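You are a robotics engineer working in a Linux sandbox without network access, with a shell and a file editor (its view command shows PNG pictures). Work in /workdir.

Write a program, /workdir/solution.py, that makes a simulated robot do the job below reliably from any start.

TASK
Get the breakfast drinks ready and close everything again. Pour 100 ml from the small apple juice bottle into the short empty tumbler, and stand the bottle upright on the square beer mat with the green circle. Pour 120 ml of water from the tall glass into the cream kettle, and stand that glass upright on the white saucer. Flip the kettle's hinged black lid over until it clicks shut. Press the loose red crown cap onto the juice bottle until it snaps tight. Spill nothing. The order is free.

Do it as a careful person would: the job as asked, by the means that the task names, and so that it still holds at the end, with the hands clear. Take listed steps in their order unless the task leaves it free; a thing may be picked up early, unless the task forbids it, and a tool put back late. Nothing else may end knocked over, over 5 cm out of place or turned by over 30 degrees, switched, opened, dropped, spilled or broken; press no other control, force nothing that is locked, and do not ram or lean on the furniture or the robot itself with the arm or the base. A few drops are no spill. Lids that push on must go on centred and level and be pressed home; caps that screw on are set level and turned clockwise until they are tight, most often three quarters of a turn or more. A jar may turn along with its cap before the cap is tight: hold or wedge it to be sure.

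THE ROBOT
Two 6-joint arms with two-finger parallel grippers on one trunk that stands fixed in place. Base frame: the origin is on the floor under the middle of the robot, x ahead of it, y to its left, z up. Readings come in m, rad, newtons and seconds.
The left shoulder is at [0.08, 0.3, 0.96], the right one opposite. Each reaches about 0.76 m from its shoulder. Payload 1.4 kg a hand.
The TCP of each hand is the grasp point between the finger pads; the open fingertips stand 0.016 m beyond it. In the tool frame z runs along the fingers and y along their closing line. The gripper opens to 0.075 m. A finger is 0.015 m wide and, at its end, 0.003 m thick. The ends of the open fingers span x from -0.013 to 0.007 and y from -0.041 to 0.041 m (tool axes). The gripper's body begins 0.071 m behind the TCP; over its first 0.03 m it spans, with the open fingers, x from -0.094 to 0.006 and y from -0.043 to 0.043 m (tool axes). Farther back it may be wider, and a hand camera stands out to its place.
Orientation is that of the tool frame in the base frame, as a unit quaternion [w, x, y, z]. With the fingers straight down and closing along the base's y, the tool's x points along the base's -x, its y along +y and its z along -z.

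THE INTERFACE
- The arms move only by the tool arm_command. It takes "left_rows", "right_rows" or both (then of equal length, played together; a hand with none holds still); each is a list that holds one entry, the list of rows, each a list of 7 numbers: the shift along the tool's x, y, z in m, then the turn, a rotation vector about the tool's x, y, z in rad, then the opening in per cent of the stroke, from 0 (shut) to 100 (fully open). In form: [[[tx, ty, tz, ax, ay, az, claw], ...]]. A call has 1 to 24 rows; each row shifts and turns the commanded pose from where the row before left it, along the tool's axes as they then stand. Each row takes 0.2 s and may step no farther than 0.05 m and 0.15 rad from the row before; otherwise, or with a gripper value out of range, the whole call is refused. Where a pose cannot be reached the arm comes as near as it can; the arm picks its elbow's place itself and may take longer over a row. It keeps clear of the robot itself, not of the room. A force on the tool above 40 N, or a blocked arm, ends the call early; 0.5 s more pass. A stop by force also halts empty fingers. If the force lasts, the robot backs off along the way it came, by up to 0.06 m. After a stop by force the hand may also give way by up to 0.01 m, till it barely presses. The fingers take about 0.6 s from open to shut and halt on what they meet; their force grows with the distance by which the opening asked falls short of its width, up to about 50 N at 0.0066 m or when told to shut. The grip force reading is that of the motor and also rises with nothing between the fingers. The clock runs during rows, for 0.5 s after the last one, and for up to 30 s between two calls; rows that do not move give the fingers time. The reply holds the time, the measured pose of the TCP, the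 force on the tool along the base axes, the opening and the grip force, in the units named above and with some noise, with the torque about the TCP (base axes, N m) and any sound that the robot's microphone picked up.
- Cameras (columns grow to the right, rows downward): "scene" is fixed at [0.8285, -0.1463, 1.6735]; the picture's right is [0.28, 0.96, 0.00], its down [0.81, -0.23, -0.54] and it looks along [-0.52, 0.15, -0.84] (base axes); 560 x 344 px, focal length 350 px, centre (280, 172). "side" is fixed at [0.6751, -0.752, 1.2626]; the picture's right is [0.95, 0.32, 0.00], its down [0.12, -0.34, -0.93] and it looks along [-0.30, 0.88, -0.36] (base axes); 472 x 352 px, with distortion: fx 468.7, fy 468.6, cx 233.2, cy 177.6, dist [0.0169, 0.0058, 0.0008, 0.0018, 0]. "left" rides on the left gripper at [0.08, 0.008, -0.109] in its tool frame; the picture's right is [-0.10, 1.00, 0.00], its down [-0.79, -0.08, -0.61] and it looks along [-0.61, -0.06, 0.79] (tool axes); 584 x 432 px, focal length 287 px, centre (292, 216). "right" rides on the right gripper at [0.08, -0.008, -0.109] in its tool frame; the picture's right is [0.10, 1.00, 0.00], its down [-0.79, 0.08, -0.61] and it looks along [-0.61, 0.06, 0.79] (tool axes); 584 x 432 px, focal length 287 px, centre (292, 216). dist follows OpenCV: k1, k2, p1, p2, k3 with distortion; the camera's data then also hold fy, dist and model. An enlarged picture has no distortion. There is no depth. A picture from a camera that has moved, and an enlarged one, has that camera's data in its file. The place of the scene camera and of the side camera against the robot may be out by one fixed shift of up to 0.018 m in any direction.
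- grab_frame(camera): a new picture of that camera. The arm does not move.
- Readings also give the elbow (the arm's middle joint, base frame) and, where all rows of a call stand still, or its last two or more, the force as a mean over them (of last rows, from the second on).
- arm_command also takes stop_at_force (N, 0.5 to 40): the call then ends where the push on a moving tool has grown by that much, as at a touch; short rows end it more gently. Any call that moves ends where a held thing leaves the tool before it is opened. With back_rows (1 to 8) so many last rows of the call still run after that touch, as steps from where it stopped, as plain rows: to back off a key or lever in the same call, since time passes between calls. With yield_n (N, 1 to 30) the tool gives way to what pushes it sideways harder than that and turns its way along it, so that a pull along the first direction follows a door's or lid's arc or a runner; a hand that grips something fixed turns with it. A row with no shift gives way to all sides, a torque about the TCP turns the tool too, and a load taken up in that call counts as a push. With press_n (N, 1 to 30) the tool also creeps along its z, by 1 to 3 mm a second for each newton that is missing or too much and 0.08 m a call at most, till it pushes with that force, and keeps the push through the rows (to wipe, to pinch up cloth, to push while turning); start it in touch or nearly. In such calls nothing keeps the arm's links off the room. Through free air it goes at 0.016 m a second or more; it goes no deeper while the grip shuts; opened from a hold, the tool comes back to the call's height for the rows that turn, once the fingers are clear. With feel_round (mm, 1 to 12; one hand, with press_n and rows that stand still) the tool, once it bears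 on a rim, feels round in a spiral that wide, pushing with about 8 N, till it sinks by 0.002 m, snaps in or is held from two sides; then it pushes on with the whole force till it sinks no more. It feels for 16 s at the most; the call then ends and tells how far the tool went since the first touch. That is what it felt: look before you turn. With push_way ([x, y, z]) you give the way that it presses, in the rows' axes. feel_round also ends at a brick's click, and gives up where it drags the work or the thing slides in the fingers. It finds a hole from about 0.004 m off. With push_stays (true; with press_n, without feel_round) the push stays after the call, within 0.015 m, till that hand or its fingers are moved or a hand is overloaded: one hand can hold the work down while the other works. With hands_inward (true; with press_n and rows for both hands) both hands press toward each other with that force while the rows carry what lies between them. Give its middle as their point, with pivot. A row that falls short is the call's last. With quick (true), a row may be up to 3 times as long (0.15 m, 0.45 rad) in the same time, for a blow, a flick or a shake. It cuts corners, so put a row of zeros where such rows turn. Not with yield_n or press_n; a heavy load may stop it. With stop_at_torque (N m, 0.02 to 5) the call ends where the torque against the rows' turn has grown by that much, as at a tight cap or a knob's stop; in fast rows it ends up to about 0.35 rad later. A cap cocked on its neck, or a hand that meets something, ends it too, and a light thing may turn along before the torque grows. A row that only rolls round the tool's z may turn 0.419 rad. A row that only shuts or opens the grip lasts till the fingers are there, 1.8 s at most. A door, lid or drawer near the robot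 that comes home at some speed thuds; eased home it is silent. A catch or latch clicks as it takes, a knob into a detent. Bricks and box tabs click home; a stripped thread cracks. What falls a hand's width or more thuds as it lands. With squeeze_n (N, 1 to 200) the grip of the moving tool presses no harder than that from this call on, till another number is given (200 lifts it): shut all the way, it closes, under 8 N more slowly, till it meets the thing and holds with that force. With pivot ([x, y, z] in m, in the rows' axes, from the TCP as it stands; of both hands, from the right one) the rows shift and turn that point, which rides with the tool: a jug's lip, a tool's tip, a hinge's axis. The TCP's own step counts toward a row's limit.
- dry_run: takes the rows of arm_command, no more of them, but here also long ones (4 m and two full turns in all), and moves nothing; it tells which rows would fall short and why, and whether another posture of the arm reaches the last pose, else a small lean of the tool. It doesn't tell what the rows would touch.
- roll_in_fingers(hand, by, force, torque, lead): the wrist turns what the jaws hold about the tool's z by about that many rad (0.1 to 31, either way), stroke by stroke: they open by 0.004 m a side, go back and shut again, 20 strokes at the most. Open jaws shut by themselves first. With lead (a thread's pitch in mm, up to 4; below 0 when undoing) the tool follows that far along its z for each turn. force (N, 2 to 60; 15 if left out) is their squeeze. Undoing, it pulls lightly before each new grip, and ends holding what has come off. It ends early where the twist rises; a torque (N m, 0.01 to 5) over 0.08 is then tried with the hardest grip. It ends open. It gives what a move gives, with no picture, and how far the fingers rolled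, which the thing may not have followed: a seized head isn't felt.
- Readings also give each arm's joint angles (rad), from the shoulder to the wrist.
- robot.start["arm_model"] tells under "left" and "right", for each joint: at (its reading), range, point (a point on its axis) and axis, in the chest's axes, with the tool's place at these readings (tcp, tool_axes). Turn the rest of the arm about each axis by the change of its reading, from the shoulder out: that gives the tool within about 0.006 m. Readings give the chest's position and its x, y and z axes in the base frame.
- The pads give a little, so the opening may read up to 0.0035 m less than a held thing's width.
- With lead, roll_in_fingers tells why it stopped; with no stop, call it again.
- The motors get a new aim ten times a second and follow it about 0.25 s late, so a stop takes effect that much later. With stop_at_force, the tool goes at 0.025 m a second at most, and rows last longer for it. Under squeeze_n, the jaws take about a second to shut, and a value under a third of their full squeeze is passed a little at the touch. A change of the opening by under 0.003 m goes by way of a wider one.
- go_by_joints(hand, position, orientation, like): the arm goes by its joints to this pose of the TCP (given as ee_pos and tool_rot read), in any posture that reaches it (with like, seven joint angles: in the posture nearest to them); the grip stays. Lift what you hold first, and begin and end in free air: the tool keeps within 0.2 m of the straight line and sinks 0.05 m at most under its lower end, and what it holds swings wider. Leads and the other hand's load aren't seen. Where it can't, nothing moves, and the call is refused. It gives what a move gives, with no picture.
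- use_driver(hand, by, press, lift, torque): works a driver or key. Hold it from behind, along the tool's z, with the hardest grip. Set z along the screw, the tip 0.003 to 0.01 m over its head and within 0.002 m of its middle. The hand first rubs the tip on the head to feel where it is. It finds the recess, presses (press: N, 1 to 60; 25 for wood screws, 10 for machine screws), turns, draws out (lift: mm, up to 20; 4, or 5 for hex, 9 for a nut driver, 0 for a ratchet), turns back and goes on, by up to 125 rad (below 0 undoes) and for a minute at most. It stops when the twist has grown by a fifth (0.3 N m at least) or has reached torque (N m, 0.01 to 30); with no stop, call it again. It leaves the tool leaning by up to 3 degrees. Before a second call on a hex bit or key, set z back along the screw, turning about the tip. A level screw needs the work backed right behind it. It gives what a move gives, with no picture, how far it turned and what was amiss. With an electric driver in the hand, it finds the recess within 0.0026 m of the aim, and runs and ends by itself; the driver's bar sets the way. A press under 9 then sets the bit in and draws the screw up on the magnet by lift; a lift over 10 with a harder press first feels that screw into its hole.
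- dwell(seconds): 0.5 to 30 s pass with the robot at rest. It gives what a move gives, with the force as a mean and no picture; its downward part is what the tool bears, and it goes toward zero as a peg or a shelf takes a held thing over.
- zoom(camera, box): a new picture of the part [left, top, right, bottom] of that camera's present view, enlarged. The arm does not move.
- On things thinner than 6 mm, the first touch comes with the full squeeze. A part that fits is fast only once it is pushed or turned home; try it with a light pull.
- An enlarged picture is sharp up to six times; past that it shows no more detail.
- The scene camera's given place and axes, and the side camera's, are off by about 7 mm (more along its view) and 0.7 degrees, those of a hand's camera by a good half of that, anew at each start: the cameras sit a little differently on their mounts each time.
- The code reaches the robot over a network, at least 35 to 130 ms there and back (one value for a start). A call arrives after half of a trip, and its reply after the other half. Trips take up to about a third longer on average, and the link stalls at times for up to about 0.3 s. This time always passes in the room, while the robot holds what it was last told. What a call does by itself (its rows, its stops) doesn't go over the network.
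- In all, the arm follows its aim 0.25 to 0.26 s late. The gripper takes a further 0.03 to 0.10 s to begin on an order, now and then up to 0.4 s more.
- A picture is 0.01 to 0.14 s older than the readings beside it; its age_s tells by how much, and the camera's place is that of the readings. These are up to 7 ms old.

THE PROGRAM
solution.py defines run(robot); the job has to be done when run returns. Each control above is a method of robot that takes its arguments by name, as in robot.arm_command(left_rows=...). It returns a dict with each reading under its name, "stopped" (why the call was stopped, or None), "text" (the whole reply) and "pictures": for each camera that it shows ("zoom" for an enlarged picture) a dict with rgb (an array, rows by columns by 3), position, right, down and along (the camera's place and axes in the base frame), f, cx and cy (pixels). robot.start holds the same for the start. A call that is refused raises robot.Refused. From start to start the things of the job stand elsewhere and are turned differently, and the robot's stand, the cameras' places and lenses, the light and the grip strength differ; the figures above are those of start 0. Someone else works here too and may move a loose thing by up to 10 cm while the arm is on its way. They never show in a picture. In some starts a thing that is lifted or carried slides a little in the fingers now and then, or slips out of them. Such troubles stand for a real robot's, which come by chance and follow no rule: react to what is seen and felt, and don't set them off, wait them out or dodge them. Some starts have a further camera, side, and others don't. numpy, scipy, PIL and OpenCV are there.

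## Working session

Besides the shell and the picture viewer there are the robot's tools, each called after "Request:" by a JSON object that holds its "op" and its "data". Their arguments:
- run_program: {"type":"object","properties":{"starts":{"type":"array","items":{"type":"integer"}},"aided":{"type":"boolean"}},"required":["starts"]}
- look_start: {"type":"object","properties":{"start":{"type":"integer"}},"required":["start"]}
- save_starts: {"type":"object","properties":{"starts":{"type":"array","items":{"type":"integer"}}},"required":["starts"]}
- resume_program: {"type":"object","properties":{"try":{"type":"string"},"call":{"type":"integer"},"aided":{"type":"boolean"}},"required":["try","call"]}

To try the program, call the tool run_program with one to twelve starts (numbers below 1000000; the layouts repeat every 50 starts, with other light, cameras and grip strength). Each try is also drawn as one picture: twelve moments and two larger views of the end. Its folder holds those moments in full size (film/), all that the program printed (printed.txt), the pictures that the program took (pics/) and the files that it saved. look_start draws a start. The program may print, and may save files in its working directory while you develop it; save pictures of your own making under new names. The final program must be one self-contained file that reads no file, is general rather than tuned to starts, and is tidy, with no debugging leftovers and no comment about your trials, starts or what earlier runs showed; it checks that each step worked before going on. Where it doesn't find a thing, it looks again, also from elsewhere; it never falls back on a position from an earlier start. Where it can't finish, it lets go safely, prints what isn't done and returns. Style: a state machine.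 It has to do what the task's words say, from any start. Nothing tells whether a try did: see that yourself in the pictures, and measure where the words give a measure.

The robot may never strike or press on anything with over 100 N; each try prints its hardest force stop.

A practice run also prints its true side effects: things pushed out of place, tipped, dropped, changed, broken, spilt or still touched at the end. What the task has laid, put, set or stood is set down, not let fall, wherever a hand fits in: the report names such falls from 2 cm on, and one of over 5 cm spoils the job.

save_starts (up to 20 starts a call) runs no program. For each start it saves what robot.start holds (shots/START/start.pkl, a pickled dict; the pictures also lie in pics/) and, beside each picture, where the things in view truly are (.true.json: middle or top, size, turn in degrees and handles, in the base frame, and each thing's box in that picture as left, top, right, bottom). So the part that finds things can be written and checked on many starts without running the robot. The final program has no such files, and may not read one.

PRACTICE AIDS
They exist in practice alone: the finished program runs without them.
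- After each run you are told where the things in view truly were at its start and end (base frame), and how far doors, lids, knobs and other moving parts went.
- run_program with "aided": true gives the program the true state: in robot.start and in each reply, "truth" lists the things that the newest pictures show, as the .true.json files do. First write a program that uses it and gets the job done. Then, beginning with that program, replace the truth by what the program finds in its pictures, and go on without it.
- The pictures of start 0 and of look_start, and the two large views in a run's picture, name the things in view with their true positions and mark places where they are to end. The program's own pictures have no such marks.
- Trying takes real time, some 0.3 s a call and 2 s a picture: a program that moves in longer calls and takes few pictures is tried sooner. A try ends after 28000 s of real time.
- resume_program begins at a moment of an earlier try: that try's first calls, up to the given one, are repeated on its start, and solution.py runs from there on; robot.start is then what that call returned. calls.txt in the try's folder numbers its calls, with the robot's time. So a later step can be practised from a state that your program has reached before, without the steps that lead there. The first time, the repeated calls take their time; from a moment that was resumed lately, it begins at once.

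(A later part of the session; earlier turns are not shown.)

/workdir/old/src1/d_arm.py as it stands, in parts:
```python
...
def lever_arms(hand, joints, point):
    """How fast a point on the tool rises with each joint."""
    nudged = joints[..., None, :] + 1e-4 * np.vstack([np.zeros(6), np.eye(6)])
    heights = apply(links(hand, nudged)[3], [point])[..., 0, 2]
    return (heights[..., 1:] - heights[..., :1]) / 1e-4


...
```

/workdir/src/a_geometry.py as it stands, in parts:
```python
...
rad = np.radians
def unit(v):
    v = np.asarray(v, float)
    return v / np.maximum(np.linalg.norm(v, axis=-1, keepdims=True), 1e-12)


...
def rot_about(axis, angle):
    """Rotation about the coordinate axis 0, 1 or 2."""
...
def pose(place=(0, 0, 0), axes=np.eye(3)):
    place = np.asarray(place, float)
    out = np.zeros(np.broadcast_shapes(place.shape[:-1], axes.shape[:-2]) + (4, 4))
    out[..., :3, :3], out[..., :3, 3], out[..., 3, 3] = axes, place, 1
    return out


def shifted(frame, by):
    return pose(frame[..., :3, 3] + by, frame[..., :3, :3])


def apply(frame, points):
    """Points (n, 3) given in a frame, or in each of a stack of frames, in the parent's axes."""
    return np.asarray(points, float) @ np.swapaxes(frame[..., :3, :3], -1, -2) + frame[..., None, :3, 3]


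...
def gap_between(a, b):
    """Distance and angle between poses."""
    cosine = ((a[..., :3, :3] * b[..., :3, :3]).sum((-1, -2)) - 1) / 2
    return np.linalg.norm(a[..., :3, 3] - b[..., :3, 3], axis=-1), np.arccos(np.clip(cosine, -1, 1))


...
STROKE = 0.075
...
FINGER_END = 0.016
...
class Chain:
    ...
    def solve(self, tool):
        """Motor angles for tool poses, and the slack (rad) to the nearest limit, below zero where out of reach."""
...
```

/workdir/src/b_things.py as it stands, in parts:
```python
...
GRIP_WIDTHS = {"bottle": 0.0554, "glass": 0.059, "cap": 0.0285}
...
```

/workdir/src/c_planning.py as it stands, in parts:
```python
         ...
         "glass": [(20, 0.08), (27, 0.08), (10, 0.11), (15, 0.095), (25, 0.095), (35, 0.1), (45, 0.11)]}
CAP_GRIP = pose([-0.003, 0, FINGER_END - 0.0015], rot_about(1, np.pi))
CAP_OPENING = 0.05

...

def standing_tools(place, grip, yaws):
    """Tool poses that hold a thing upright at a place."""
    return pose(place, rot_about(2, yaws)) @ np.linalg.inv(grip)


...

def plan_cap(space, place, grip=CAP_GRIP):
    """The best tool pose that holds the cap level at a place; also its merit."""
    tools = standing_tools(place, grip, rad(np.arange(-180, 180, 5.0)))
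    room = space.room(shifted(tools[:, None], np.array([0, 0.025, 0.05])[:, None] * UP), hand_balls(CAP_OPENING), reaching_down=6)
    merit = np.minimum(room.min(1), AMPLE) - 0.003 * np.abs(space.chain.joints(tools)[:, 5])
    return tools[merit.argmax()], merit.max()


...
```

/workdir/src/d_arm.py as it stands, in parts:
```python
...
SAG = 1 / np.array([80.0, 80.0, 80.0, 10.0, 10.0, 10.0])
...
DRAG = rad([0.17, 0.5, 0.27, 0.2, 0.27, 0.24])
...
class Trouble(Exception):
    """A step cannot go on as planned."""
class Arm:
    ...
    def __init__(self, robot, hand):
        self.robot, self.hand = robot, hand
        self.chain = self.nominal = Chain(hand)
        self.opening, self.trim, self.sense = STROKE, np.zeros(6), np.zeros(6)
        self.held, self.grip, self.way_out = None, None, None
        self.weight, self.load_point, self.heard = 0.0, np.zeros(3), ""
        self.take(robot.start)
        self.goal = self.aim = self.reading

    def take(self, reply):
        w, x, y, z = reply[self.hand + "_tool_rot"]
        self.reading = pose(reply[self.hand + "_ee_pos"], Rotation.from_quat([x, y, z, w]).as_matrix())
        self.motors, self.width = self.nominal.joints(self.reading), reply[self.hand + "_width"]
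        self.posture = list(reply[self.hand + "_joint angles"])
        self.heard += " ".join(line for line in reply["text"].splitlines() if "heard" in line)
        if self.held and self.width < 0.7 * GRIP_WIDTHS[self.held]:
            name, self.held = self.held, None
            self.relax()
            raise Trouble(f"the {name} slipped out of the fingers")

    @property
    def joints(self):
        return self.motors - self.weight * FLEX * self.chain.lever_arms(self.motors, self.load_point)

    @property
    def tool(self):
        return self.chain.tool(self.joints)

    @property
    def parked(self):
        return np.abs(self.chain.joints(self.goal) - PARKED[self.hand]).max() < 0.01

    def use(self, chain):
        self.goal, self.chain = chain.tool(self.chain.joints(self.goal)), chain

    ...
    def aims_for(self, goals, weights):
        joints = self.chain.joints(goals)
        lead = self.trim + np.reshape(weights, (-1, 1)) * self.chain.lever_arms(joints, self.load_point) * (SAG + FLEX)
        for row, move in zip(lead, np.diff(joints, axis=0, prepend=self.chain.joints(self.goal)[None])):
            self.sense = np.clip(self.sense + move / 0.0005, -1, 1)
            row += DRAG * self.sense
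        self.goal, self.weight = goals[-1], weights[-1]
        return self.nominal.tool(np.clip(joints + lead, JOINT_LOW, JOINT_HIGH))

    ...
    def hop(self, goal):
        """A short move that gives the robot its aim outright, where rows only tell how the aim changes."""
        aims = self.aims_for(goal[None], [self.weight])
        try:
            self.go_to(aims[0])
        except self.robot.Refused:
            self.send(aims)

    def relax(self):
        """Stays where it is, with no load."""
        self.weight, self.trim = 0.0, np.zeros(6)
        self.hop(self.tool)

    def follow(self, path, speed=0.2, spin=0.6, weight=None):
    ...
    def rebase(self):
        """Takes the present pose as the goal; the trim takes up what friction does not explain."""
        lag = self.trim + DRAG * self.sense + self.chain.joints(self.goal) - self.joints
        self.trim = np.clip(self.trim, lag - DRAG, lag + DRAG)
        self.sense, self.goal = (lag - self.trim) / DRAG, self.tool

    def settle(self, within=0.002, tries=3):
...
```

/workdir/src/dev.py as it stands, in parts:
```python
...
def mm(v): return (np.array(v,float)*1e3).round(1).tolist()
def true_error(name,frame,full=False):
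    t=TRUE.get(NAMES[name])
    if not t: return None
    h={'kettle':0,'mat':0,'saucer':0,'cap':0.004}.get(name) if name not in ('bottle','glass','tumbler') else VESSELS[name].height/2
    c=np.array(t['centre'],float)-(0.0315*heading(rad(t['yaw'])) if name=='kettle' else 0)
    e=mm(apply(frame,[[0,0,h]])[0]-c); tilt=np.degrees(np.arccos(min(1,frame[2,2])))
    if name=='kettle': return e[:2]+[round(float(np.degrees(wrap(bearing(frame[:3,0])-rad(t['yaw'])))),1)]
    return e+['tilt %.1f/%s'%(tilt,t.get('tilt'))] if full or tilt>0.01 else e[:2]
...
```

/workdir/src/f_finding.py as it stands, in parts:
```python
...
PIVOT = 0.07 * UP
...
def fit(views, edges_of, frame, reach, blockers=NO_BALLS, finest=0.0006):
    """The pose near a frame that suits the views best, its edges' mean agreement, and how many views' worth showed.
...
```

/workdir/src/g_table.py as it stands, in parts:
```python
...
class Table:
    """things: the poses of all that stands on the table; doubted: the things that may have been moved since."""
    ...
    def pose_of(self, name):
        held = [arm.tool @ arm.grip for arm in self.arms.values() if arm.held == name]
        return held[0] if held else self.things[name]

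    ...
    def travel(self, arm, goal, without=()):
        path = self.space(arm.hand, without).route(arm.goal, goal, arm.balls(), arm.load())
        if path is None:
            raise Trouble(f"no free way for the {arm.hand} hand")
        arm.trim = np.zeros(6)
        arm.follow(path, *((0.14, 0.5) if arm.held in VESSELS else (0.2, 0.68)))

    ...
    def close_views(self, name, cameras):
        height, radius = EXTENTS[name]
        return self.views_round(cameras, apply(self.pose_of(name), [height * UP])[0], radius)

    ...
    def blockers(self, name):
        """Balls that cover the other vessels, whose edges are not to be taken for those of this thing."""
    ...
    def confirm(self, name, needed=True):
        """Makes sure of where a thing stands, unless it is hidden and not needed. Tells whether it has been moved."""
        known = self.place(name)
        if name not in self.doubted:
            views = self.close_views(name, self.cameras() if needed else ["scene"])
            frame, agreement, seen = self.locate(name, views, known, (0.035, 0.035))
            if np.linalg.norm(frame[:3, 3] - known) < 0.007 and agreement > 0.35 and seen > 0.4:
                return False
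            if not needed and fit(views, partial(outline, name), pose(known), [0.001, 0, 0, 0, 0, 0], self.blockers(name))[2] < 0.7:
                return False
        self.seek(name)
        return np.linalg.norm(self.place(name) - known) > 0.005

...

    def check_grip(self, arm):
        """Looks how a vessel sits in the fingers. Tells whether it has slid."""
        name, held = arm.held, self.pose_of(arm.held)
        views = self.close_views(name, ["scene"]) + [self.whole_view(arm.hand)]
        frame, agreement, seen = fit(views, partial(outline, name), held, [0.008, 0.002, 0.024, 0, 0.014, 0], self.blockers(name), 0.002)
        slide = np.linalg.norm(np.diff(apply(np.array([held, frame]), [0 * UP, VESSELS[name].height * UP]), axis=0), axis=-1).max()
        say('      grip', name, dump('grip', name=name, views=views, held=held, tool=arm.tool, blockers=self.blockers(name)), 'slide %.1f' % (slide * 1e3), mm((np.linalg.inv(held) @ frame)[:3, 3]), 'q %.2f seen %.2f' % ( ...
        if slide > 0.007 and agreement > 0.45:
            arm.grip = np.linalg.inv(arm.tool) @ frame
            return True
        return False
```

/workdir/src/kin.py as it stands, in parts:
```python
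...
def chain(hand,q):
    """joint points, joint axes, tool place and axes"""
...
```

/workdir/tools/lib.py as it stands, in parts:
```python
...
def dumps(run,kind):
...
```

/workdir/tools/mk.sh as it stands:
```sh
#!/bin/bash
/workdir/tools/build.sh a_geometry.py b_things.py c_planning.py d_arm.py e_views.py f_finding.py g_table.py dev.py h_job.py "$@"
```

```bash
cd /workdir; python3 - <<'E'
def sub(f,a,b,n=1):
    s=open('src/'+f).read(); assert s.count(a)>=1,(f,a); 
    if n==1: assert s.count(a)==1,(f,a,s.count(a))
    open('src/'+f,'w').write(s.replace(a,b))
# ---- arm
sub('d_arm.py',"""        self.opening, self.trim, self.sense = STROKE, np.zeros(6), np.zeros(6)
        self.held, self.grip, self.way_out = None, None, None
""","""        self.opening, self.trim, self.drag, self.sense = STROKE, np.zeros(6), DRAG, np.zeros(6)
        self.held, self.grip, self.first_grip, self.slipped, self.way_out = None, None, None, False, None
""")
sub('d_arm.py',"""        if self.held and self.width < 0.7 * GRIP_WIDTHS[self.held]:
            name, self.held = self.held, None
            self.relax()
            raise Trouble(f"the {name} slipped out of the fingers")
""","""        if self.held and not self.slipped and self.width < GRIP_WIDTHS[self.held] - 0.007:
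            self.slipped = True
            raise Trouble(f"the {self.held} slipped in the fingers")
""")
sub('d_arm.py',"""    def use(self, chain):""","""    @property
    def borne(self):
        \"\"\"The weight that the hand truly bears, by how far the joints hang under their aim.\"\"\"
        give = SAG * self.chain.lever_arms(self.joints, self.load_point)
        return (self.nominal.joints(self.aim) - self.motors) @ give / (give @ give)

    def use(self, chain):""")
sub('d_arm.py',"row += DRAG * self.sense","row += self.drag * self.sense")
sub('d_arm.py',"""        self.weight, self.trim = 0.0, np.zeros(6)
        self.hop(self.tool)
""","""        self.weight = 0.0
        self.reset_trim()
        self.hop(self.tool)
""")
sub('d_arm.py',"""        \"\"\"Takes the present pose as the goal; the trim takes up what friction does not explain.\"\"\"
        lag = self.trim + DRAG * self.sense + self.chain.joints(self.goal) - self.joints
        self.trim = np.clip(self.trim, lag - DRAG, lag + DRAG)
        self.sense, self.goal = (lag - self.trim) / DRAG, self.tool
""","""        \"\"\"Takes the present pose as the goal, and learns from the miss how far each joint has to be led.\"\"\"
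        miss = self.chain.joints(self.goal) - self.joints
        lead = self.trim + self.drag * self.sense + miss
        self.drag = np.clip(self.drag + miss * self.sense / 2, DRAG / 4, DRAG)
        self.trim, self.goal = lead - self.drag * self.sense, self.tool

    def reset_trim(self):
        self.trim, self.drag = np.zeros(6), DRAG
""")
# ---- planning
sub('c_planning.py',"""CAP_GRIP = pose([-0.003, 0, FINGER_END - 0.0015], rot_about(1, np.pi))
""","""CAP_PITCHES = rad([0, 12, 20])
""")
sub('c_planning.py',"""def standing_tools(""","""def top_grip(pitch):
    \"\"\"The cap's pose in the tool frame when it is gripped from above, with the fingertips on the table.\"\"\"
    return pose([-0.003, 0, FINGER_END - 0.0015], rot_about(1, np.pi + pitch))


def standing_tools(""")
sub('c_planning.py',"def plan_cap(space, place, grip=CAP_GRIP):","def plan_cap(space, place, grip):")
# ---- table
sub('g_table.py',"        arm.trim = np.zeros(6)\n","        arm.reset_trim()\n")
sub('g_table.py',"known) < 0.007 and agreement","known) < (0.007 if needed else 0.012) and agreement")
s=open('src/g_table.py').read(); i=s.index('    def check_grip')
s=s[:i]+'''    def check_grip(self, arm):
        """Looks how a vessel sits in the fingers. Along the line of sight, which a picture tells little about, it is put
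        where it is likeliest: it slides along its own axis more readily than the arm errs."""
        name, held, first = arm.held, self.pose_of(arm.held), arm.tool @ arm.first_grip
        views = self.close_views(name, ["scene"])
        for turn in (0.0, 0.025):
            frame, agreement, seen = fit(views, partial(outline, name), held, [0.014, 0.014, 0.028, 0, turn, 0], self.blockers(name))
            if not turn or (agreement > 0.45 and agreement > best[1] and gap_between(frame, held)[1] > rad(2)):
                best = frame, agreement, seen
        frame, agreement, seen = best
        if agreement > 0.42 and seen > 0.5:
            middle, first_middle = apply(np.array([frame, first]), [PIVOT])[:, 0]
            sight = unit(middle - views[0].camera[:3, 3])
            weighted = np.linalg.solve(np.eye(3) + 4 * np.outer(first[:3, 2], first[:3, 2]), sight)
            frame = shifted(frame, sight * (weighted @ (first_middle - middle)) / (weighted @ sight))
            arm.grip = np.linalg.inv(arm.tool) @ frame
        say('      grip', name, dump('grip', name=name, views=views, held=held, first=first, tool=arm.tool, blockers=self.blockers(name)), 'turn %.1f' % np.degrees(gap_between(first, frame)[1]), mm((np.linalg.inv(first) @ frame)[:3, 3]), 'q %.2f seen %.2f' % (agreement, seen), 'first err', true_error(name, first, True), 'fit err', true_error(name, frame, True))
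'''
open('src/g_table.py','w').write(s)
E
cat > /tmp/a.py <<'E'
exec(open('/workdir/tools/lib.py').read())
class A: pass
for run in sys.argv[1:]:
  for e in dumps(run,'grip'):
    n,held=e['name'],e['held']; a=A(); a.held=n; a.tool=e['tool']; a.first_grip=a.grip=np.linalg.inv(a.tool)@e.get('first',held)
    T=Table.__new__(Table); T.pose_of=lambda n:held; T.close_views=lambda *x:e['views'][:1]; T.blockers=lambda n:e['blockers']
    def say(*x): print(run[4:],e['call'],*x,'%.1fs'%(time.time()-t0))
    def dump(*x,**k): return ''
    t0=time.time(); T.check_grip(a)
E
export OMP_NUM_THREADS=1; python3 /tmp/a.py 016_start10 > /tmp/o1 & python3 /tmp/a.py 016_start8 016_start1; wait; cat /tmp/o1
```

```text
start8 63       grip bottle  turn 0.0 [1.0, 0.6, 0.2] q 0.63 seen 0.96 first err [-1.5, -1.2, 0.5, 'tilt 1.9/2'] fit err [-0.5, -0.9, 0.6, 'tilt 1.9/2'] 0.5s
start8 69       grip bottle  turn 0.0 [-0.1, -0.5, -2.9] q 0.52 seen 0.96 first err [-0.2, 0.8, 0.5, 'tilt 0.2/0'] fit err [-0.6, 0.4, -2.5, 'tilt 0.2/0'] 0.5s
start8 81       grip bottle  turn 0.0 [-0.6, -1.5, -5.8] q 0.49 seen 0.96 first err [1.4, 2.3, 3.6, 'tilt 0.4/0'] fit err [0.1, 1.4, -2.2, 'tilt 0.4/0'] 0.5s
start8 96       grip bottle  turn 0.0 [1.8, 0.6, 3.3] q 0.53 seen 0.93 first err [-2.0, -2.3, 0.9, 'tilt 0.2/0'] fit err [-0.5, -1.1, 4.2, 'tilt 0.2/0'] 0.5s
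start8 185       grip glass  turn 0.0 [2.4, 0.2, 5.6] q 0.65 seen 0.74 first err [-2.6, -3.0, -0.6, 'tilt 0.1/1'] fit err [-1.4, -1.0, 5.0, 'tilt 0.1/1'] 0.5s
start8 191       grip glass  turn 0.0 [6.4, 0.2, 1.6] q 0.60 seen 0.93 first err [-6.7, -1.4, -1.5, 'tilt 0.8/1'] fit err [-1.1, 1.6, 0.2, 'tilt 0.8/1'] 0.5s
start8 194       grip glass  turn 0.0 [0.2, -0.1, -0.6] q 0.68 seen 0.93 first err [0.4, -0.1, 2.6, 'tilt 0.8/1'] fit err [0.6, -0.1, 2.0, 'tilt 0.8/1'] 0.6s
start8 200       grip glass  turn 0.0 [0.5, -0.3, -1.5] q 0.65 seen 0.93 first err [0.6, 0.1, 4.6, 'tilt 0.6/0'] fit err [1.2, 0.0, 3.1, 'tilt 0.6/0'] 0.6s
start8 215       grip glass  turn 0.0 [-2.4, -4.0, 0.8] q 0.82 seen 0.98 first err [1.0, 2.9, 2.1, 'tilt 0.5/1'] fit err [-2.6, -0.0, 2.9, 'tilt 0.5/1'] 0.6s
start1 59       grip glass  turn 0.0 [1.2, 0.3, 1.3] q 0.67 seen 0.85 first err [-0.9, 0.5, -0.8, 'tilt 0.4/0'] fit err [0.3, 0.5, 0.5, 'tilt 0.4/0'] 0.5s
start1 65       grip glass  turn 0.0 [2.0, -0.4, -3.7] q 0.68 seen 0.91 first err [0.9, 1.6, 1.6, 'tilt 0.9/1'] fit err [2.4, 0.1, -2.1, 'tilt 0.9/1'] 0.6s
start1 77       grip glass  turn 0.0 [3.0, 0.3, -2.6] q 0.74 seen 0.91 first err [-0.1, 2.1, 2.2, 'tilt 0.5/0'] fit err [2.6, 0.8, -0.4, 'tilt 0.5/0'] 0.5s
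start1 92       grip glass  turn 0.0 [1.2, -0.2, -3.2] q 0.74 seen 0.95 first err [1.4, 2.6, 1.5, 'tilt 0.2/0'] fit err [1.6, 1.4, -1.8, 'tilt 0.2/0'] 0.6s
start1 99       grip glass  turn 0.0 [-0.1, -0.5, -0.2] q 0.79 seen 0.96 first err [1.2, -3.7, 7.7, 'tilt 0.2/1'] fit err [0.7, -3.7, 7.5, 'tilt 0.2/1'] 0.6s
start10 58       grip glass  turn 2.1 [1.5, 0.2, -1.9] q 0.69 seen 0.64 first err [-0.3, 3.9, 1.1, 'tilt 0.3/2'] fit err [-0.5, 2.6, -0.9, 'tilt 2.2/2'] 0.6s
start10 64       grip glass  turn 0.0 [-0.3, -0.2, -0.9] q 0.52 seen 0.93 first err [0.7, 3.2, 1.3, 'tilt 0.7/2'] fit err [0.6, 2.9, 0.4, 'tilt 0.7/2'] 0.5s
start10 75       grip glass  turn 0.0 [-0.8, -0.5, -1.8] q 0.55 seen 0.93 first err [0.7, 2.8, 2.4, 'tilt 0.1/2'] fit err [0.3, 2.0, 0.6, 'tilt 0.1/2'] 0.4s
start10 125       grip glass  turn 0.0 [2.3, -1.0, 1.7] q 0.72 seen 0.67 first err [-0.1, -0.7, 0.0, 'tilt 0.4/0'] fit err [1.1, 1.5, 1.7, 'tilt 0.4/0'] 0.8s
start10 131       grip glass  turn 0.0 [2.6, 1.0, -1.0] q 0.68 seen 0.95 first err [-2.8, 0.7, 0.7, 'tilt 0.7/1'] fit err [-0.6, 2.4, -0.3, 'tilt 0.7/1'] 0.4s
start10 146       grip glass  turn 0.0 [4.6, 1.1, 2.6] q 0.75 seen 0.92 first err [-0.5, -2.4, -0.9, 'tilt 0.2/0'] fit err [0.9, 2.2, 1.8, 'tilt 0.2/0'] 0.5s
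start10 186       grip bottle  turn 0.0 [1.2, 0.8, 3.8] q 0.76 seen 0.88 first err [-0.6, -1.4, 0.7, 'tilt 0.7/1'] fit err [-0.2, -0.0, 4.5, 'tilt 0.7/1'] 0.5s
start10 192       grip bottle  turn 2.8 [3.6, -0.5, -2.5] q 0.65 seen 0.86 first err [-0.9, 0.6, 4.7, 'tilt 0.7/3'] fit err [-1.1, -0.5, 2.0, 'tilt 3.5/3'] 0.6s
start10 204       grip bottle  turn 4.7 [7.3, -1.3, -4.3] q 0.55 seen 0.83 first err [-1.0, 2.2, 6.6, 'tilt 0.4/6'] fit err [-0.3, 1.0, 2.0, 'tilt 4.7/6'] 0.5s
start10 216       grip bottle  turn 5.2 [8.3, -1.8, -6.3] q 0.55 seen 0.83 first err [-1.1, 2.1, 7.6, 'tilt 0.5/6'] fit err [0.1, 0.8, 0.8, 'tilt 5.2/6'] 0.6s
start10 231       grip bottle  turn 6.7 [7.3, -0.3, -3.7] q 0.65 seen 0.79 first err [1.5, 1.8, 6.8, 'tilt 1.0/5'] fit err [0.1, -1.9, 2.5, 'tilt 5.7/5'] 0.7s
start10 238       grip bottle  turn 0.0 [0.5, -0.6, -1.8] q 0.53 seen 0.81 first err [-0.1, -0.9, 2.7, 'tilt 0.9/1'] fit err [0.6, -0.7, 0.9, 'tilt 0.9/1'] 0.5s
```

```bash
cd /workdir && wc -l src/*.py && cat src/h_job.py
```

```text
   180 src/a_geometry.py
   109 src/b_things.py
   290 src/c_planning.py
   163 src/d_arm.py
    64 src/dev.py
    52 src/devbase.py
   170 src/e_views.py
    44 src/exp1.py
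    34 src/exp10.py
    34 src/exp11.py
    20 src/exp12.py
    24 src/exp2.py
    15 src/exp3.py
    45 src/exp4.py
    65 src/exp5.py
    11 src/exp6.py
    32 src/exp7.py
    21 src/exp8.py
    43 src/exp9.py
    60 src/exp_arm.py
   130 src/f_finding.py
   230 src/g_table.py
   419 src/h_job.py
    60 src/kin.py
  2315 total


# ---------------------------------------------------------------------------------------------------------------
# The job, as a state machine: each state does one step, checks it and returns the next state.
# ---------------------------------------------------------------------------------------------------------------

SHORTFALL = 4.0
MOST_PULSES, MOST_TROUBLES = 6, 4
PRESSES = (1, 2, 4, 6, 8, 10, 12, 14, 16)


@dataclass
class Drink:
    """One pour of the job. It is made in brisk pulses, which do not dribble, with a look at the level after each."""

    vessel: str
    receiver: str
    stand: str
    amount: float
    first_pulse: float
    ready_tilt: float
    most_tilt: float
    throw: float
    content: float = None
    poured: float = 0.0
    pulses: int = 0
    peak: float = None
    tilt_error: float = 0.0

    @property
    def wanting(self):
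        return self.amount - self.poured > SHORTFALL and self.pulses < MOST_PULSES

    @property
    def weight(self):
        return EMPTY_WEIGHTS[self.vessel] + 0.0098 * (self.content - self.poured)

    def tilts(self, peak):
        """The tilt at the end of each row of a pulse."""
        return np.interp(np.arange(1, 22), [0, 4, 16, 21], [self.ready_tilt, peak, peak, self.ready_tilt - Pour.LOWERING])

    def outflow(self, peak, error):
        """The millilitres that have run out at the end of each row of a pulse."""
        tilts = np.interp(np.arange(0.125, 21, 0.25), np.arange(22), np.r_[self.ready_tilt, self.tilts(peak)])
        return VESSELS[self.vessel].poured(self.content - self.poured, tilts + error, ROW_TIME / 4)[3::4]

    def next_peak(self):
        wanted = (self.amount if self.pulses else self.first_pulse) - self.poured
        peaks = np.linspace(self.ready_tilt, self.most_tilt, 30)
        return np.interp(wanted, [self.outflow(peak, self.tilt_error)[-1] for peak in peaks], peaks)

    def learn(self, poured):
        """Takes in what a look showed to have been poured in all, and the error of the tilt that explains it."""
        errors = self.tilt_error + rad(np.linspace(-3, 3, 13))
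        self.tilt_error = np.interp(poured - self.poured, [self.outflow(self.peak, error)[-1] for error in errors], errors)
        self.poured, self.peak = poured, None


class Job:
    def __init__(self, robot):
        self.arms = {hand: Arm(robot, hand) for hand in SIDE}
        self.table = Table(robot, self.arms)
        self.drinks = {"bottle": Drink("bottle", "tumbler", "mat", 100, 75, rad(69), rad(96), 0.016),
                       "glass": Drink("glass", "kettle", "saucer", 120, 110, rad(54), rad(85), 0.017)}
        self.to_do, self.given_up, self.troubles = ["survey", "bottle", "cap", "glass", "lid"], [], {}
        self.part = self.arm = self.drink = self.pour = self.source = None

    def run(self):
        state = self.withdraw
        while state:
            say('STATE', state.__name__, self.part, 't', LAST.get('time'))
            try:
                state = state()
            except (Trouble, self.table.robot.Refused) as trouble:
                say('TROUBLE', trouble)
                print(f"Trouble with the {self.part}: {trouble}")
                self.troubles[self.part] = self.troubles.get(self.part, 0) + 1
                state = self.recover if self.troubles[self.part] <= MOST_TROUBLES + 2 else self.finish

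    def done(self):
        self.to_do.remove(self.part)
        return self.clear_hands

    def withdraw(self):
        for arm in self.arms.values():
            arm.opening = 0.0
            arm.follow([shifted(arm.goal, [-0.08, 0, 0.1]), arm.chain.tool(PARKED[arm.hand])])
            arm.hop(arm.goal)
        return self.survey

    def survey(self):
        self.part = "survey"
        self.table.survey(rad(3) * self.troubles.get("survey", 0))
        for name, drink in self.drinks.items():
            drink.content = self.table.gauge(name, (drink.amount, np.inf), lookouts=2)
            if drink.content is None:
                raise Trouble(f"the level in the {name} is not to be seen")
        self.order_parts()
        return self.done()

    def order_parts(self):
        """Begins with the drink after which both have more room."""
        table, merits = self.table, {}
        things = dict(table.things)
        for first, second in (("bottle", "glass"), ("glass", "bottle")):
            merit = plan_transfer(table, self.drinks[first])[0]
            table.things[first] = pose(table.seat(self.drinks[first].stand))
            table.lid_angle = 0.0 if first == "glass" else LID_OPEN
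            both = [merit, plan_transfer(table, self.drinks[second])[0]]
            say('   order', first, mm(both))
            merits[first] = min(both) + 0.2 * sum(both)
            table.things, table.lid_angle = dict(things), LID_OPEN
        if merits["glass"] > merits["bottle"]:
            self.to_do = ["survey", "glass", "lid", "bottle", "cap"]

    def clear_hands(self):
        for arm in self.arms.values():
            if arm.way_out is not None:
                arm.follow([shifted(arm.goal, arm.way_out)], speed=0.07)
                arm.way_out = None
        for arm in self.arms.values():
            self.table.park(arm)
        return self.choose

    def choose(self):
        for part, needs in (("cap", "bottle"), ("lid", "glass")):
            if part in self.to_do and needs in self.given_up:
                self.to_do.remove(part)
                self.given_up.append(part)
        if not self.to_do or "survey" in self.given_up:
            return self.finish
        self.part = self.to_do[0]
        return {"survey": self.survey, "cap": self.take_cap, "lid": self.shut_lid}.get(self.part, self.take_vessel)

    def reach_for(self, name, tool, away, opening):
        """Brings the open hand round a thing, looking at it before and after. Tells whether it is still there."""
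        arm, table = self.arm, self.table
        arm.opening = opening
        table.travel(arm, shifted(tool, away))
        arm.settle(0.003, 1)
        if table.confirm(name):
            return False
        arm.way_out = away
        arm.follow([shifted(tool, 0.15 * away)], speed=0.07)
        arm.settle()
        arm.follow([tool], speed=0.03)
        arm.settle()
        return not table.confirm(name)

    def grasp(self, name):
        arm = self.arm
        arm.open_to(0.0)
        say('   grasp', name, 'width', arm.width, 'tool err', mm(arm.tool[:3, 3] - arm.goal[:3, 3]))
        if abs(arm.width - GRIP_WIDTHS[name]) > 0.005:
            arm.open_to(CAP_OPENING if name == "cap" else STROKE)
            self.table.doubted.add(name)
            raise Trouble(f"the fingers did not close on the {name}")
        self.source = self.table.things.pop(name)[:3, 3]
        standing = pose(self.source, rot_about(2, bearing((arm.tool @ arm.grip)[:3, 0])))
        arm.held, arm.grip = name, np.linalg.inv(arm.tool) @ standing
        arm.grip[1, 3] = -arm.grip[1, 2] * (0.0 if name == "cap" else 0.08)

    def take_vessel(self):
        table, name = self.table, self.part
        drink = self.drink = self.drinks[name]
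        table.review([name, drink.receiver, drink.stand])
        merit, hand, grip = plan_transfer(table, drink)
        say('   plan', name, hand, mm([merit]), mm(np.linalg.inv(grip)[:3, 3]), 'pitch %.0f' % np.degrees(np.arcsin(-grip[2, 2])))
        if merit < 0:
            raise Trouble(f"no room to handle the {name}")
        arm = self.arm = self.arms[hand]
        tool, away, _ = plan_stand(table.space(hand, [name]), name, table.place(name), grip)
        if not self.reach_for(name, tool, away, STROKE):
            return self.clear_hands
        arm.grip, self.pour = grip, None
        self.grasp(name)
        arm.load_point, arm.trim = apply(arm.grip, [0.065 * UP])[0], np.zeros(6)
        arm.follow([shifted(tool, 0.005 * UP)], weight=drink.weight)
        arm.follow([shifted(tool, HOVER * UP)], speed=0.06)
        return self.carry_to_receiver if drink.wanting else self.carry_to_stand

    def pouring_tools(self, tilts):
        place = self.table.place(self.drink.receiver)
        return self.pour.vessel_pose(place, np.asarray(tilts, float)) @ np.linalg.inv(self.arm.grip)

    def carry_to_receiver(self):
        arm, table, drink = self.arm, self.table, self.drink
        if table.check_grip(arm) | table.review() or self.pour is None:
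            self.pour, merit = plan_pour(table.space(arm.hand), drink, table.place(drink.receiver), arm.grip)
            say('   pour plan', mm([merit]), 'way/turn', np.degrees([self.pour.way, self.pour.turn]).round(), mm([self.pour.gap, self.pour.short, self.pour.aside]))
            if merit < -0.02:
                raise Trouble(f"no room to pour into the {drink.receiver}")
        table.travel(arm, self.pouring_tools([0])[0])
        return self.pour_pulse

    def pour_pulse(self):
        arm, table, drink = self.arm, self.table, self.drink
        if table.check_grip(arm) | table.confirm(drink.receiver):
            self.pour = None
            return self.carry_to_receiver
        raised = drink.ready_tilt - Pour.LOWERING
        arm.follow(self.pouring_tools(np.linspace(0, raised, 12)), speed=0.1, spin=0.4)
        for tool in self.pouring_tools(np.linspace(raised, drink.ready_tilt, 4)[1:]):
            arm.hop(tool)
        arm.settle(0.003)
        say('   ready: tool err', mm(arm.tool[:3, 3] - arm.goal[:3, 3]), 'true err', true_error(drink.vessel, table.pose_of(drink.vessel), True))
        drink.peak, drink.pulses = drink.next_peak(), drink.pulses + 1
        outflow = drink.outflow(drink.peak, drink.tilt_error)
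        say('   PULSE', drink.vessel, 'peak %.2f error %.2f expect %.1f from %.1f' % (np.degrees(drink.peak), np.degrees(drink.tilt_error), outflow[-1], drink.content - drink.poured))
        arm.send(arm.aims_for(self.pouring_tools(drink.tilts(drink.peak)), arm.weight - 0.0098 * outflow))
        arm.follow(self.pouring_tools(np.linspace(raised, 0, 12)), speed=0.1, spin=0.4)
        self.measure(lookouts=0)
        return self.pour_pulse if drink.peak is None and drink.wanting else self.carry_to_stand

    def measure(self, lookouts):
        """Reads how much has been poured: juice in the tumbler; water by what is left, as the kettle is opaque."""
        drink = self.drink
        expected = drink.poured + drink.outflow(drink.peak, drink.tilt_error)[-1]
        span = np.array([max(drink.poured - 10, expected - 55), expected + 55])
        self.arm.rest(1.0)
        if drink.receiver == "tumbler":
            poured = self.table.gauge(drink.receiver, span, lookouts)
        else:
            left = self.table.gauge(drink.vessel, drink.content - span[::-1], lookouts)
            poured = None if left is None else drink.content - left
        if poured is not None:
            drink.learn(poured)
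            say('   POURED', drink.vessel, '%.1f (expected %.1f) error now %.2f' % (poured, expected, np.degrees(drink.tilt_error)))

    def hover_over(self, place, without):
        """Carries the vessel to above a place; returns the tool pose that stands it there."""
        arm, table = self.arm, self.table
        tool, arm.way_out, merit = plan_stand(table.space(arm.hand, without), arm.held, place, arm.grip)
        say('   stand plan', mm([merit]))
        if merit < -0.005:
            raise Trouble(f"no room to set the {arm.held} down")
        table.travel(arm, shifted(tool, HOVER * UP))
        return tool

    def carry_to_stand(self):
        arm, table, drink = self.arm, self.table, self.drink
        table.review()
        tool = self.hover_over(table.seat(drink.stand), [drink.stand])
        if drink.peak is not None:
            self.measure(lookouts=2)
        if drink.peak is not None:
            raise Trouble("the level is not to be seen")
        if drink.wanting:
            return self.carry_to_receiver
        if table.check_grip(arm) | table.confirm(drink.stand):
            return self.carry_to_stand
        self.set_down(tool)
        return self.check_stand

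    def set_down(self, tool):
        """Lowers what the hand holds till the table bears it, and lets go."""
        arm, name = self.arm, self.arm.held
        for height in (0.04, 0.025, 0.01):
            arm.hop(shifted(tool, height * UP))
        arm.settle(0.003)
        arm.follow([shifted(tool, -0.002 * UP)], speed=0.03, weight=0.6 * arm.weight)
        arm.follow([arm.goal], weight=0.0)
        frame = arm.tool @ arm.grip
        say('   down: tool err', mm(arm.tool[:3, 3] - tool[:3, 3]), 'true err', true_error(name, frame, True))
        arm.held = None
        arm.open_to(CAP_OPENING if name == "cap" else STROKE)
        self.table.note(name, pose([*frame[:2, 3], (tool @ arm.grip)[2, 3]]))
        arm.relax()

    def check_stand(self):
        arm, table, drink = self.arm, self.table, self.drink
        arm.follow([shifted(arm.goal, arm.way_out)], speed=0.07)
        arm.way_out = None
        table.confirm(drink.vessel)
        say('   standing off by', mm(table.place(drink.vessel) - table.place(drink.stand)), 'true', true_error(drink.vessel, table.things[drink.stand]))
        if np.linalg.norm((table.place(drink.vessel) - table.place(drink.stand))[:2]) > 0.014:
            raise Trouble(f"the {drink.vessel} is not in the middle of the {drink.stand}")
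        return self.done()

    def take_cap(self):
        table = self.table
        table.review(["cap", "bottle"])
        mouth, options = table.place("bottle") + VESSELS["bottle"].height * UP, []
        for arm in self.arms.values():
            tool, merit = plan_cap(table.space(arm.hand, ["cap"]), table.place("cap"))
            options.append((min(merit, plan_cap(table.space(arm.hand, ["cap", "bottle"]), mouth)[1]), tool, arm))
        merit, tool, arm = max(options, key=lambda option: option[0])
        say('   cap plan', arm.hand, mm([o[0] for o in options]))
        if merit < 0:
            raise Trouble("no room to handle the cap")
        self.arm, arm.grip = arm, CAP_GRIP
        if not self.reach_for("cap", tool, 0.05 * UP, CAP_OPENING):
            return self.clear_hands
        self.grasp("cap")
        self.find_cap_in_hand([0.008, 0.005, 0, 0, 0, 0])
        arm.follow([shifted(tool, 0.05 * UP)], speed=0.06)
        return self.aim_cap

    def find_cap_in_hand(self, reach):
        arm, held = self.arm, self.table.pose_of("cap")
        views = self.table.views_round([arm.hand], held[:3, 3], 0.035)
        for view in views:
            view.robot_balls = NO_BALLS
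        frame, agreement, _ = fit(views, partial(outline, "cap"), held, reach, finest=0.0002)
        say('      cap in hand', dump('cap', views=views, held=held, reach=reach, tool=arm.tool, frame=frame), mm((np.linalg.inv(held) @ frame)[:3, 3]), 'q %.2f' % agreement, 'grip', mm((np.linalg.inv(arm.tool) @ frame)[:3, 3]), 'err', true_error('cap', frame, True))
        if agreement < 0.4:
            raise Trouble("the cap does not sit well in the fingers")
        arm.grip = np.linalg.inv(arm.tool) @ frame

    def aim_cap(self):
        """Brings the cap over the mouth. The hand's camera sees both, so its own errors cancel."""
        arm, table, top = self.arm, self.table, VESSELS["bottle"].height * UP
        tool, merit = plan_cap(table.space(arm.hand, ["bottle"]), table.place("bottle") + top, arm.grip)
        if merit < 0:
            raise Trouble("no room to set the cap on")
        arm.way_out = None
        table.travel(arm, shifted(tool, 0.045 * UP))
        arm.settle()
        if table.confirm("bottle"):
            return self.aim_cap
        self.find_cap_in_hand([0, 0.002, 0.005, 0, 0, 0])
        arm.way_out = 0.04 * UP
        for height, reach in ((0.032, 0.01), (0.022, 0.003)):
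            self.lower_cap(height)
            views = table.views_round([arm.hand], table.place("bottle") + top, 0.035)
            cap = np.array([[*table.pose_of("cap")[:3, 3] + CAP_HEIGHT / 2 * UP, CAP_RADIUS + 0.001]])
            frame, agreement, seen = fit(views, mouth_ring, table.things["bottle"], [reach, reach, 0, 0, 0, 0], cap, 0.0002)
            say('      mouth', dump('mouth', views=views, before=table.things['bottle'], frame=frame, cap=table.pose_of('cap'), tool=arm.tool), mm(frame[:3, 3] - table.place('bottle')), 'q %.2f seen %.2f' % (agreement, seen), 'err', true_error('bottle', frame), 'cap err', true_error('cap', table.pose_of('cap'), True))
            if agreement < 0.45:
                raise Trouble("the bottle's mouth is not to be seen")
            table.note("bottle", frame)
        for height in (0.014, 0.009, 0.005, 0.003):
            self.lower_cap(height)
        return self.press_cap

    def lower_cap(self, height):
        arm = self.arm
        arm.rebase()
        over_mouth = self.table.place("bottle") + (VESSELS["bottle"].height + height) * UP
        arm.follow([shifted(arm.goal, over_mouth - self.table.pose_of("cap")[:3, 3])], speed=0.02)
        say('      lower', height, 'model', mm(self.table.pose_of('cap')[:3, 3] - over_mouth), 'true cap-mouth', cap_offset())

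    def press_cap(self):
        arm, table = self.arm, self.table
        arm.rebase()
        arm.follow([shifted(arm.goal, -0.008 * UP)], speed=0.01)
        arm.heard, arm.load_point, touching = "", arm.grip[:3, 3], arm.tool[:3, 3]
        for force in PRESSES:
            arm.follow([arm.goal], weight=-force)
            say('      press', force, 'model', mm(arm.tool[:3, 3] - touching), 'true cap-mouth', cap_offset())
            if "snap" in arm.heard or np.linalg.norm((arm.tool[:3, 3] - touching)[:2]) > 0.006:
                break
        arm.follow([arm.goal], weight=0.0)
        if "snap" not in arm.heard:
            arm.follow([shifted(arm.goal, 0.04 * UP)], speed=0.04)
            self.troubles["press"] = self.troubles.get("press", 0) + 1
            if self.troubles["press"] % 3 == 0:
                raise Trouble("the cap does not snap on")
            return self.aim_cap
        arm.held = None
        arm.open_to(CAP_OPENING)
        arm.relax()
        say('   capped', cap_offset())
        return self.done()

    def shut_lid(self):
        table = self.table
        table.review(["kettle"])
        kettle = table.things["kettle"]
        options = [(*plan_lid(table.space(hand, ["lid"]), kettle), arm) for hand, arm in self.arms.items()]
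        choice, merit, arm = max(options, key=lambda option: option[1])
        say('   lid plan', arm.hand, mm([o[1] for o in options]))
        self.arm, arm.opening = arm, 0.0
        table.travel(arm, lid_stroke(kettle, choice, LID_BEHIND))
        arm.settle(0.003, 1)
        if table.confirm("kettle"):
            return self.clear_hands
        arm.heard, angle = "", LID_BEHIND
        for lower in rad([40, 15, 0]):
            arm.follow(lid_stroke(kettle, choice[None], np.linspace(angle, lower, 12)), speed=0.06)
            arm.rest()
            angle = lower
            if "click" in arm.heard:
                break
        arm.follow(lid_stroke(kettle, choice[None], np.linspace(angle, rad(70), 8)), speed=0.1)
        if "click" not in arm.heard:
            raise Trouble("the lid did not click")
        table.lid_angle = 0.0
        return self.done()

    def recover(self):
        """Lets go safely of whatever is held; then the part is tried again, or given up."""
        table = self.table
        for arm in self.arms.values():
            if arm.held:
                self.arm = arm
                if arm.held in VESSELS:
                    self.set_down(self.hover_over(self.source, []))
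                else:
                    tool = plan_cap(table.space(arm.hand), self.source, arm.grip)[0]
                    arm.follow([shifted(arm.goal, 0.03 * UP)], speed=0.05)
                    table.travel(arm, shifted(tool, 0.05 * UP))
                    arm.way_out = 0.05 * UP
                    self.set_down(tool)
        if self.troubles[self.part] >= MOST_TROUBLES and self.part in self.to_do:
            self.to_do.remove(self.part)
            self.given_up.append(self.part)
        return self.clear_hands

    def finish(self):
        left = self.given_up + self.to_do
        print("Not done: " + ", ".join(left) if left else "All done.")
        for drink in self.drinks.values():
            print(f"Poured {drink.poured:.0f} ml of {drink.amount} ml into the {drink.receiver}.")


def run(robot):
    robot = Rec(robot)
    Job(robot).run()
```

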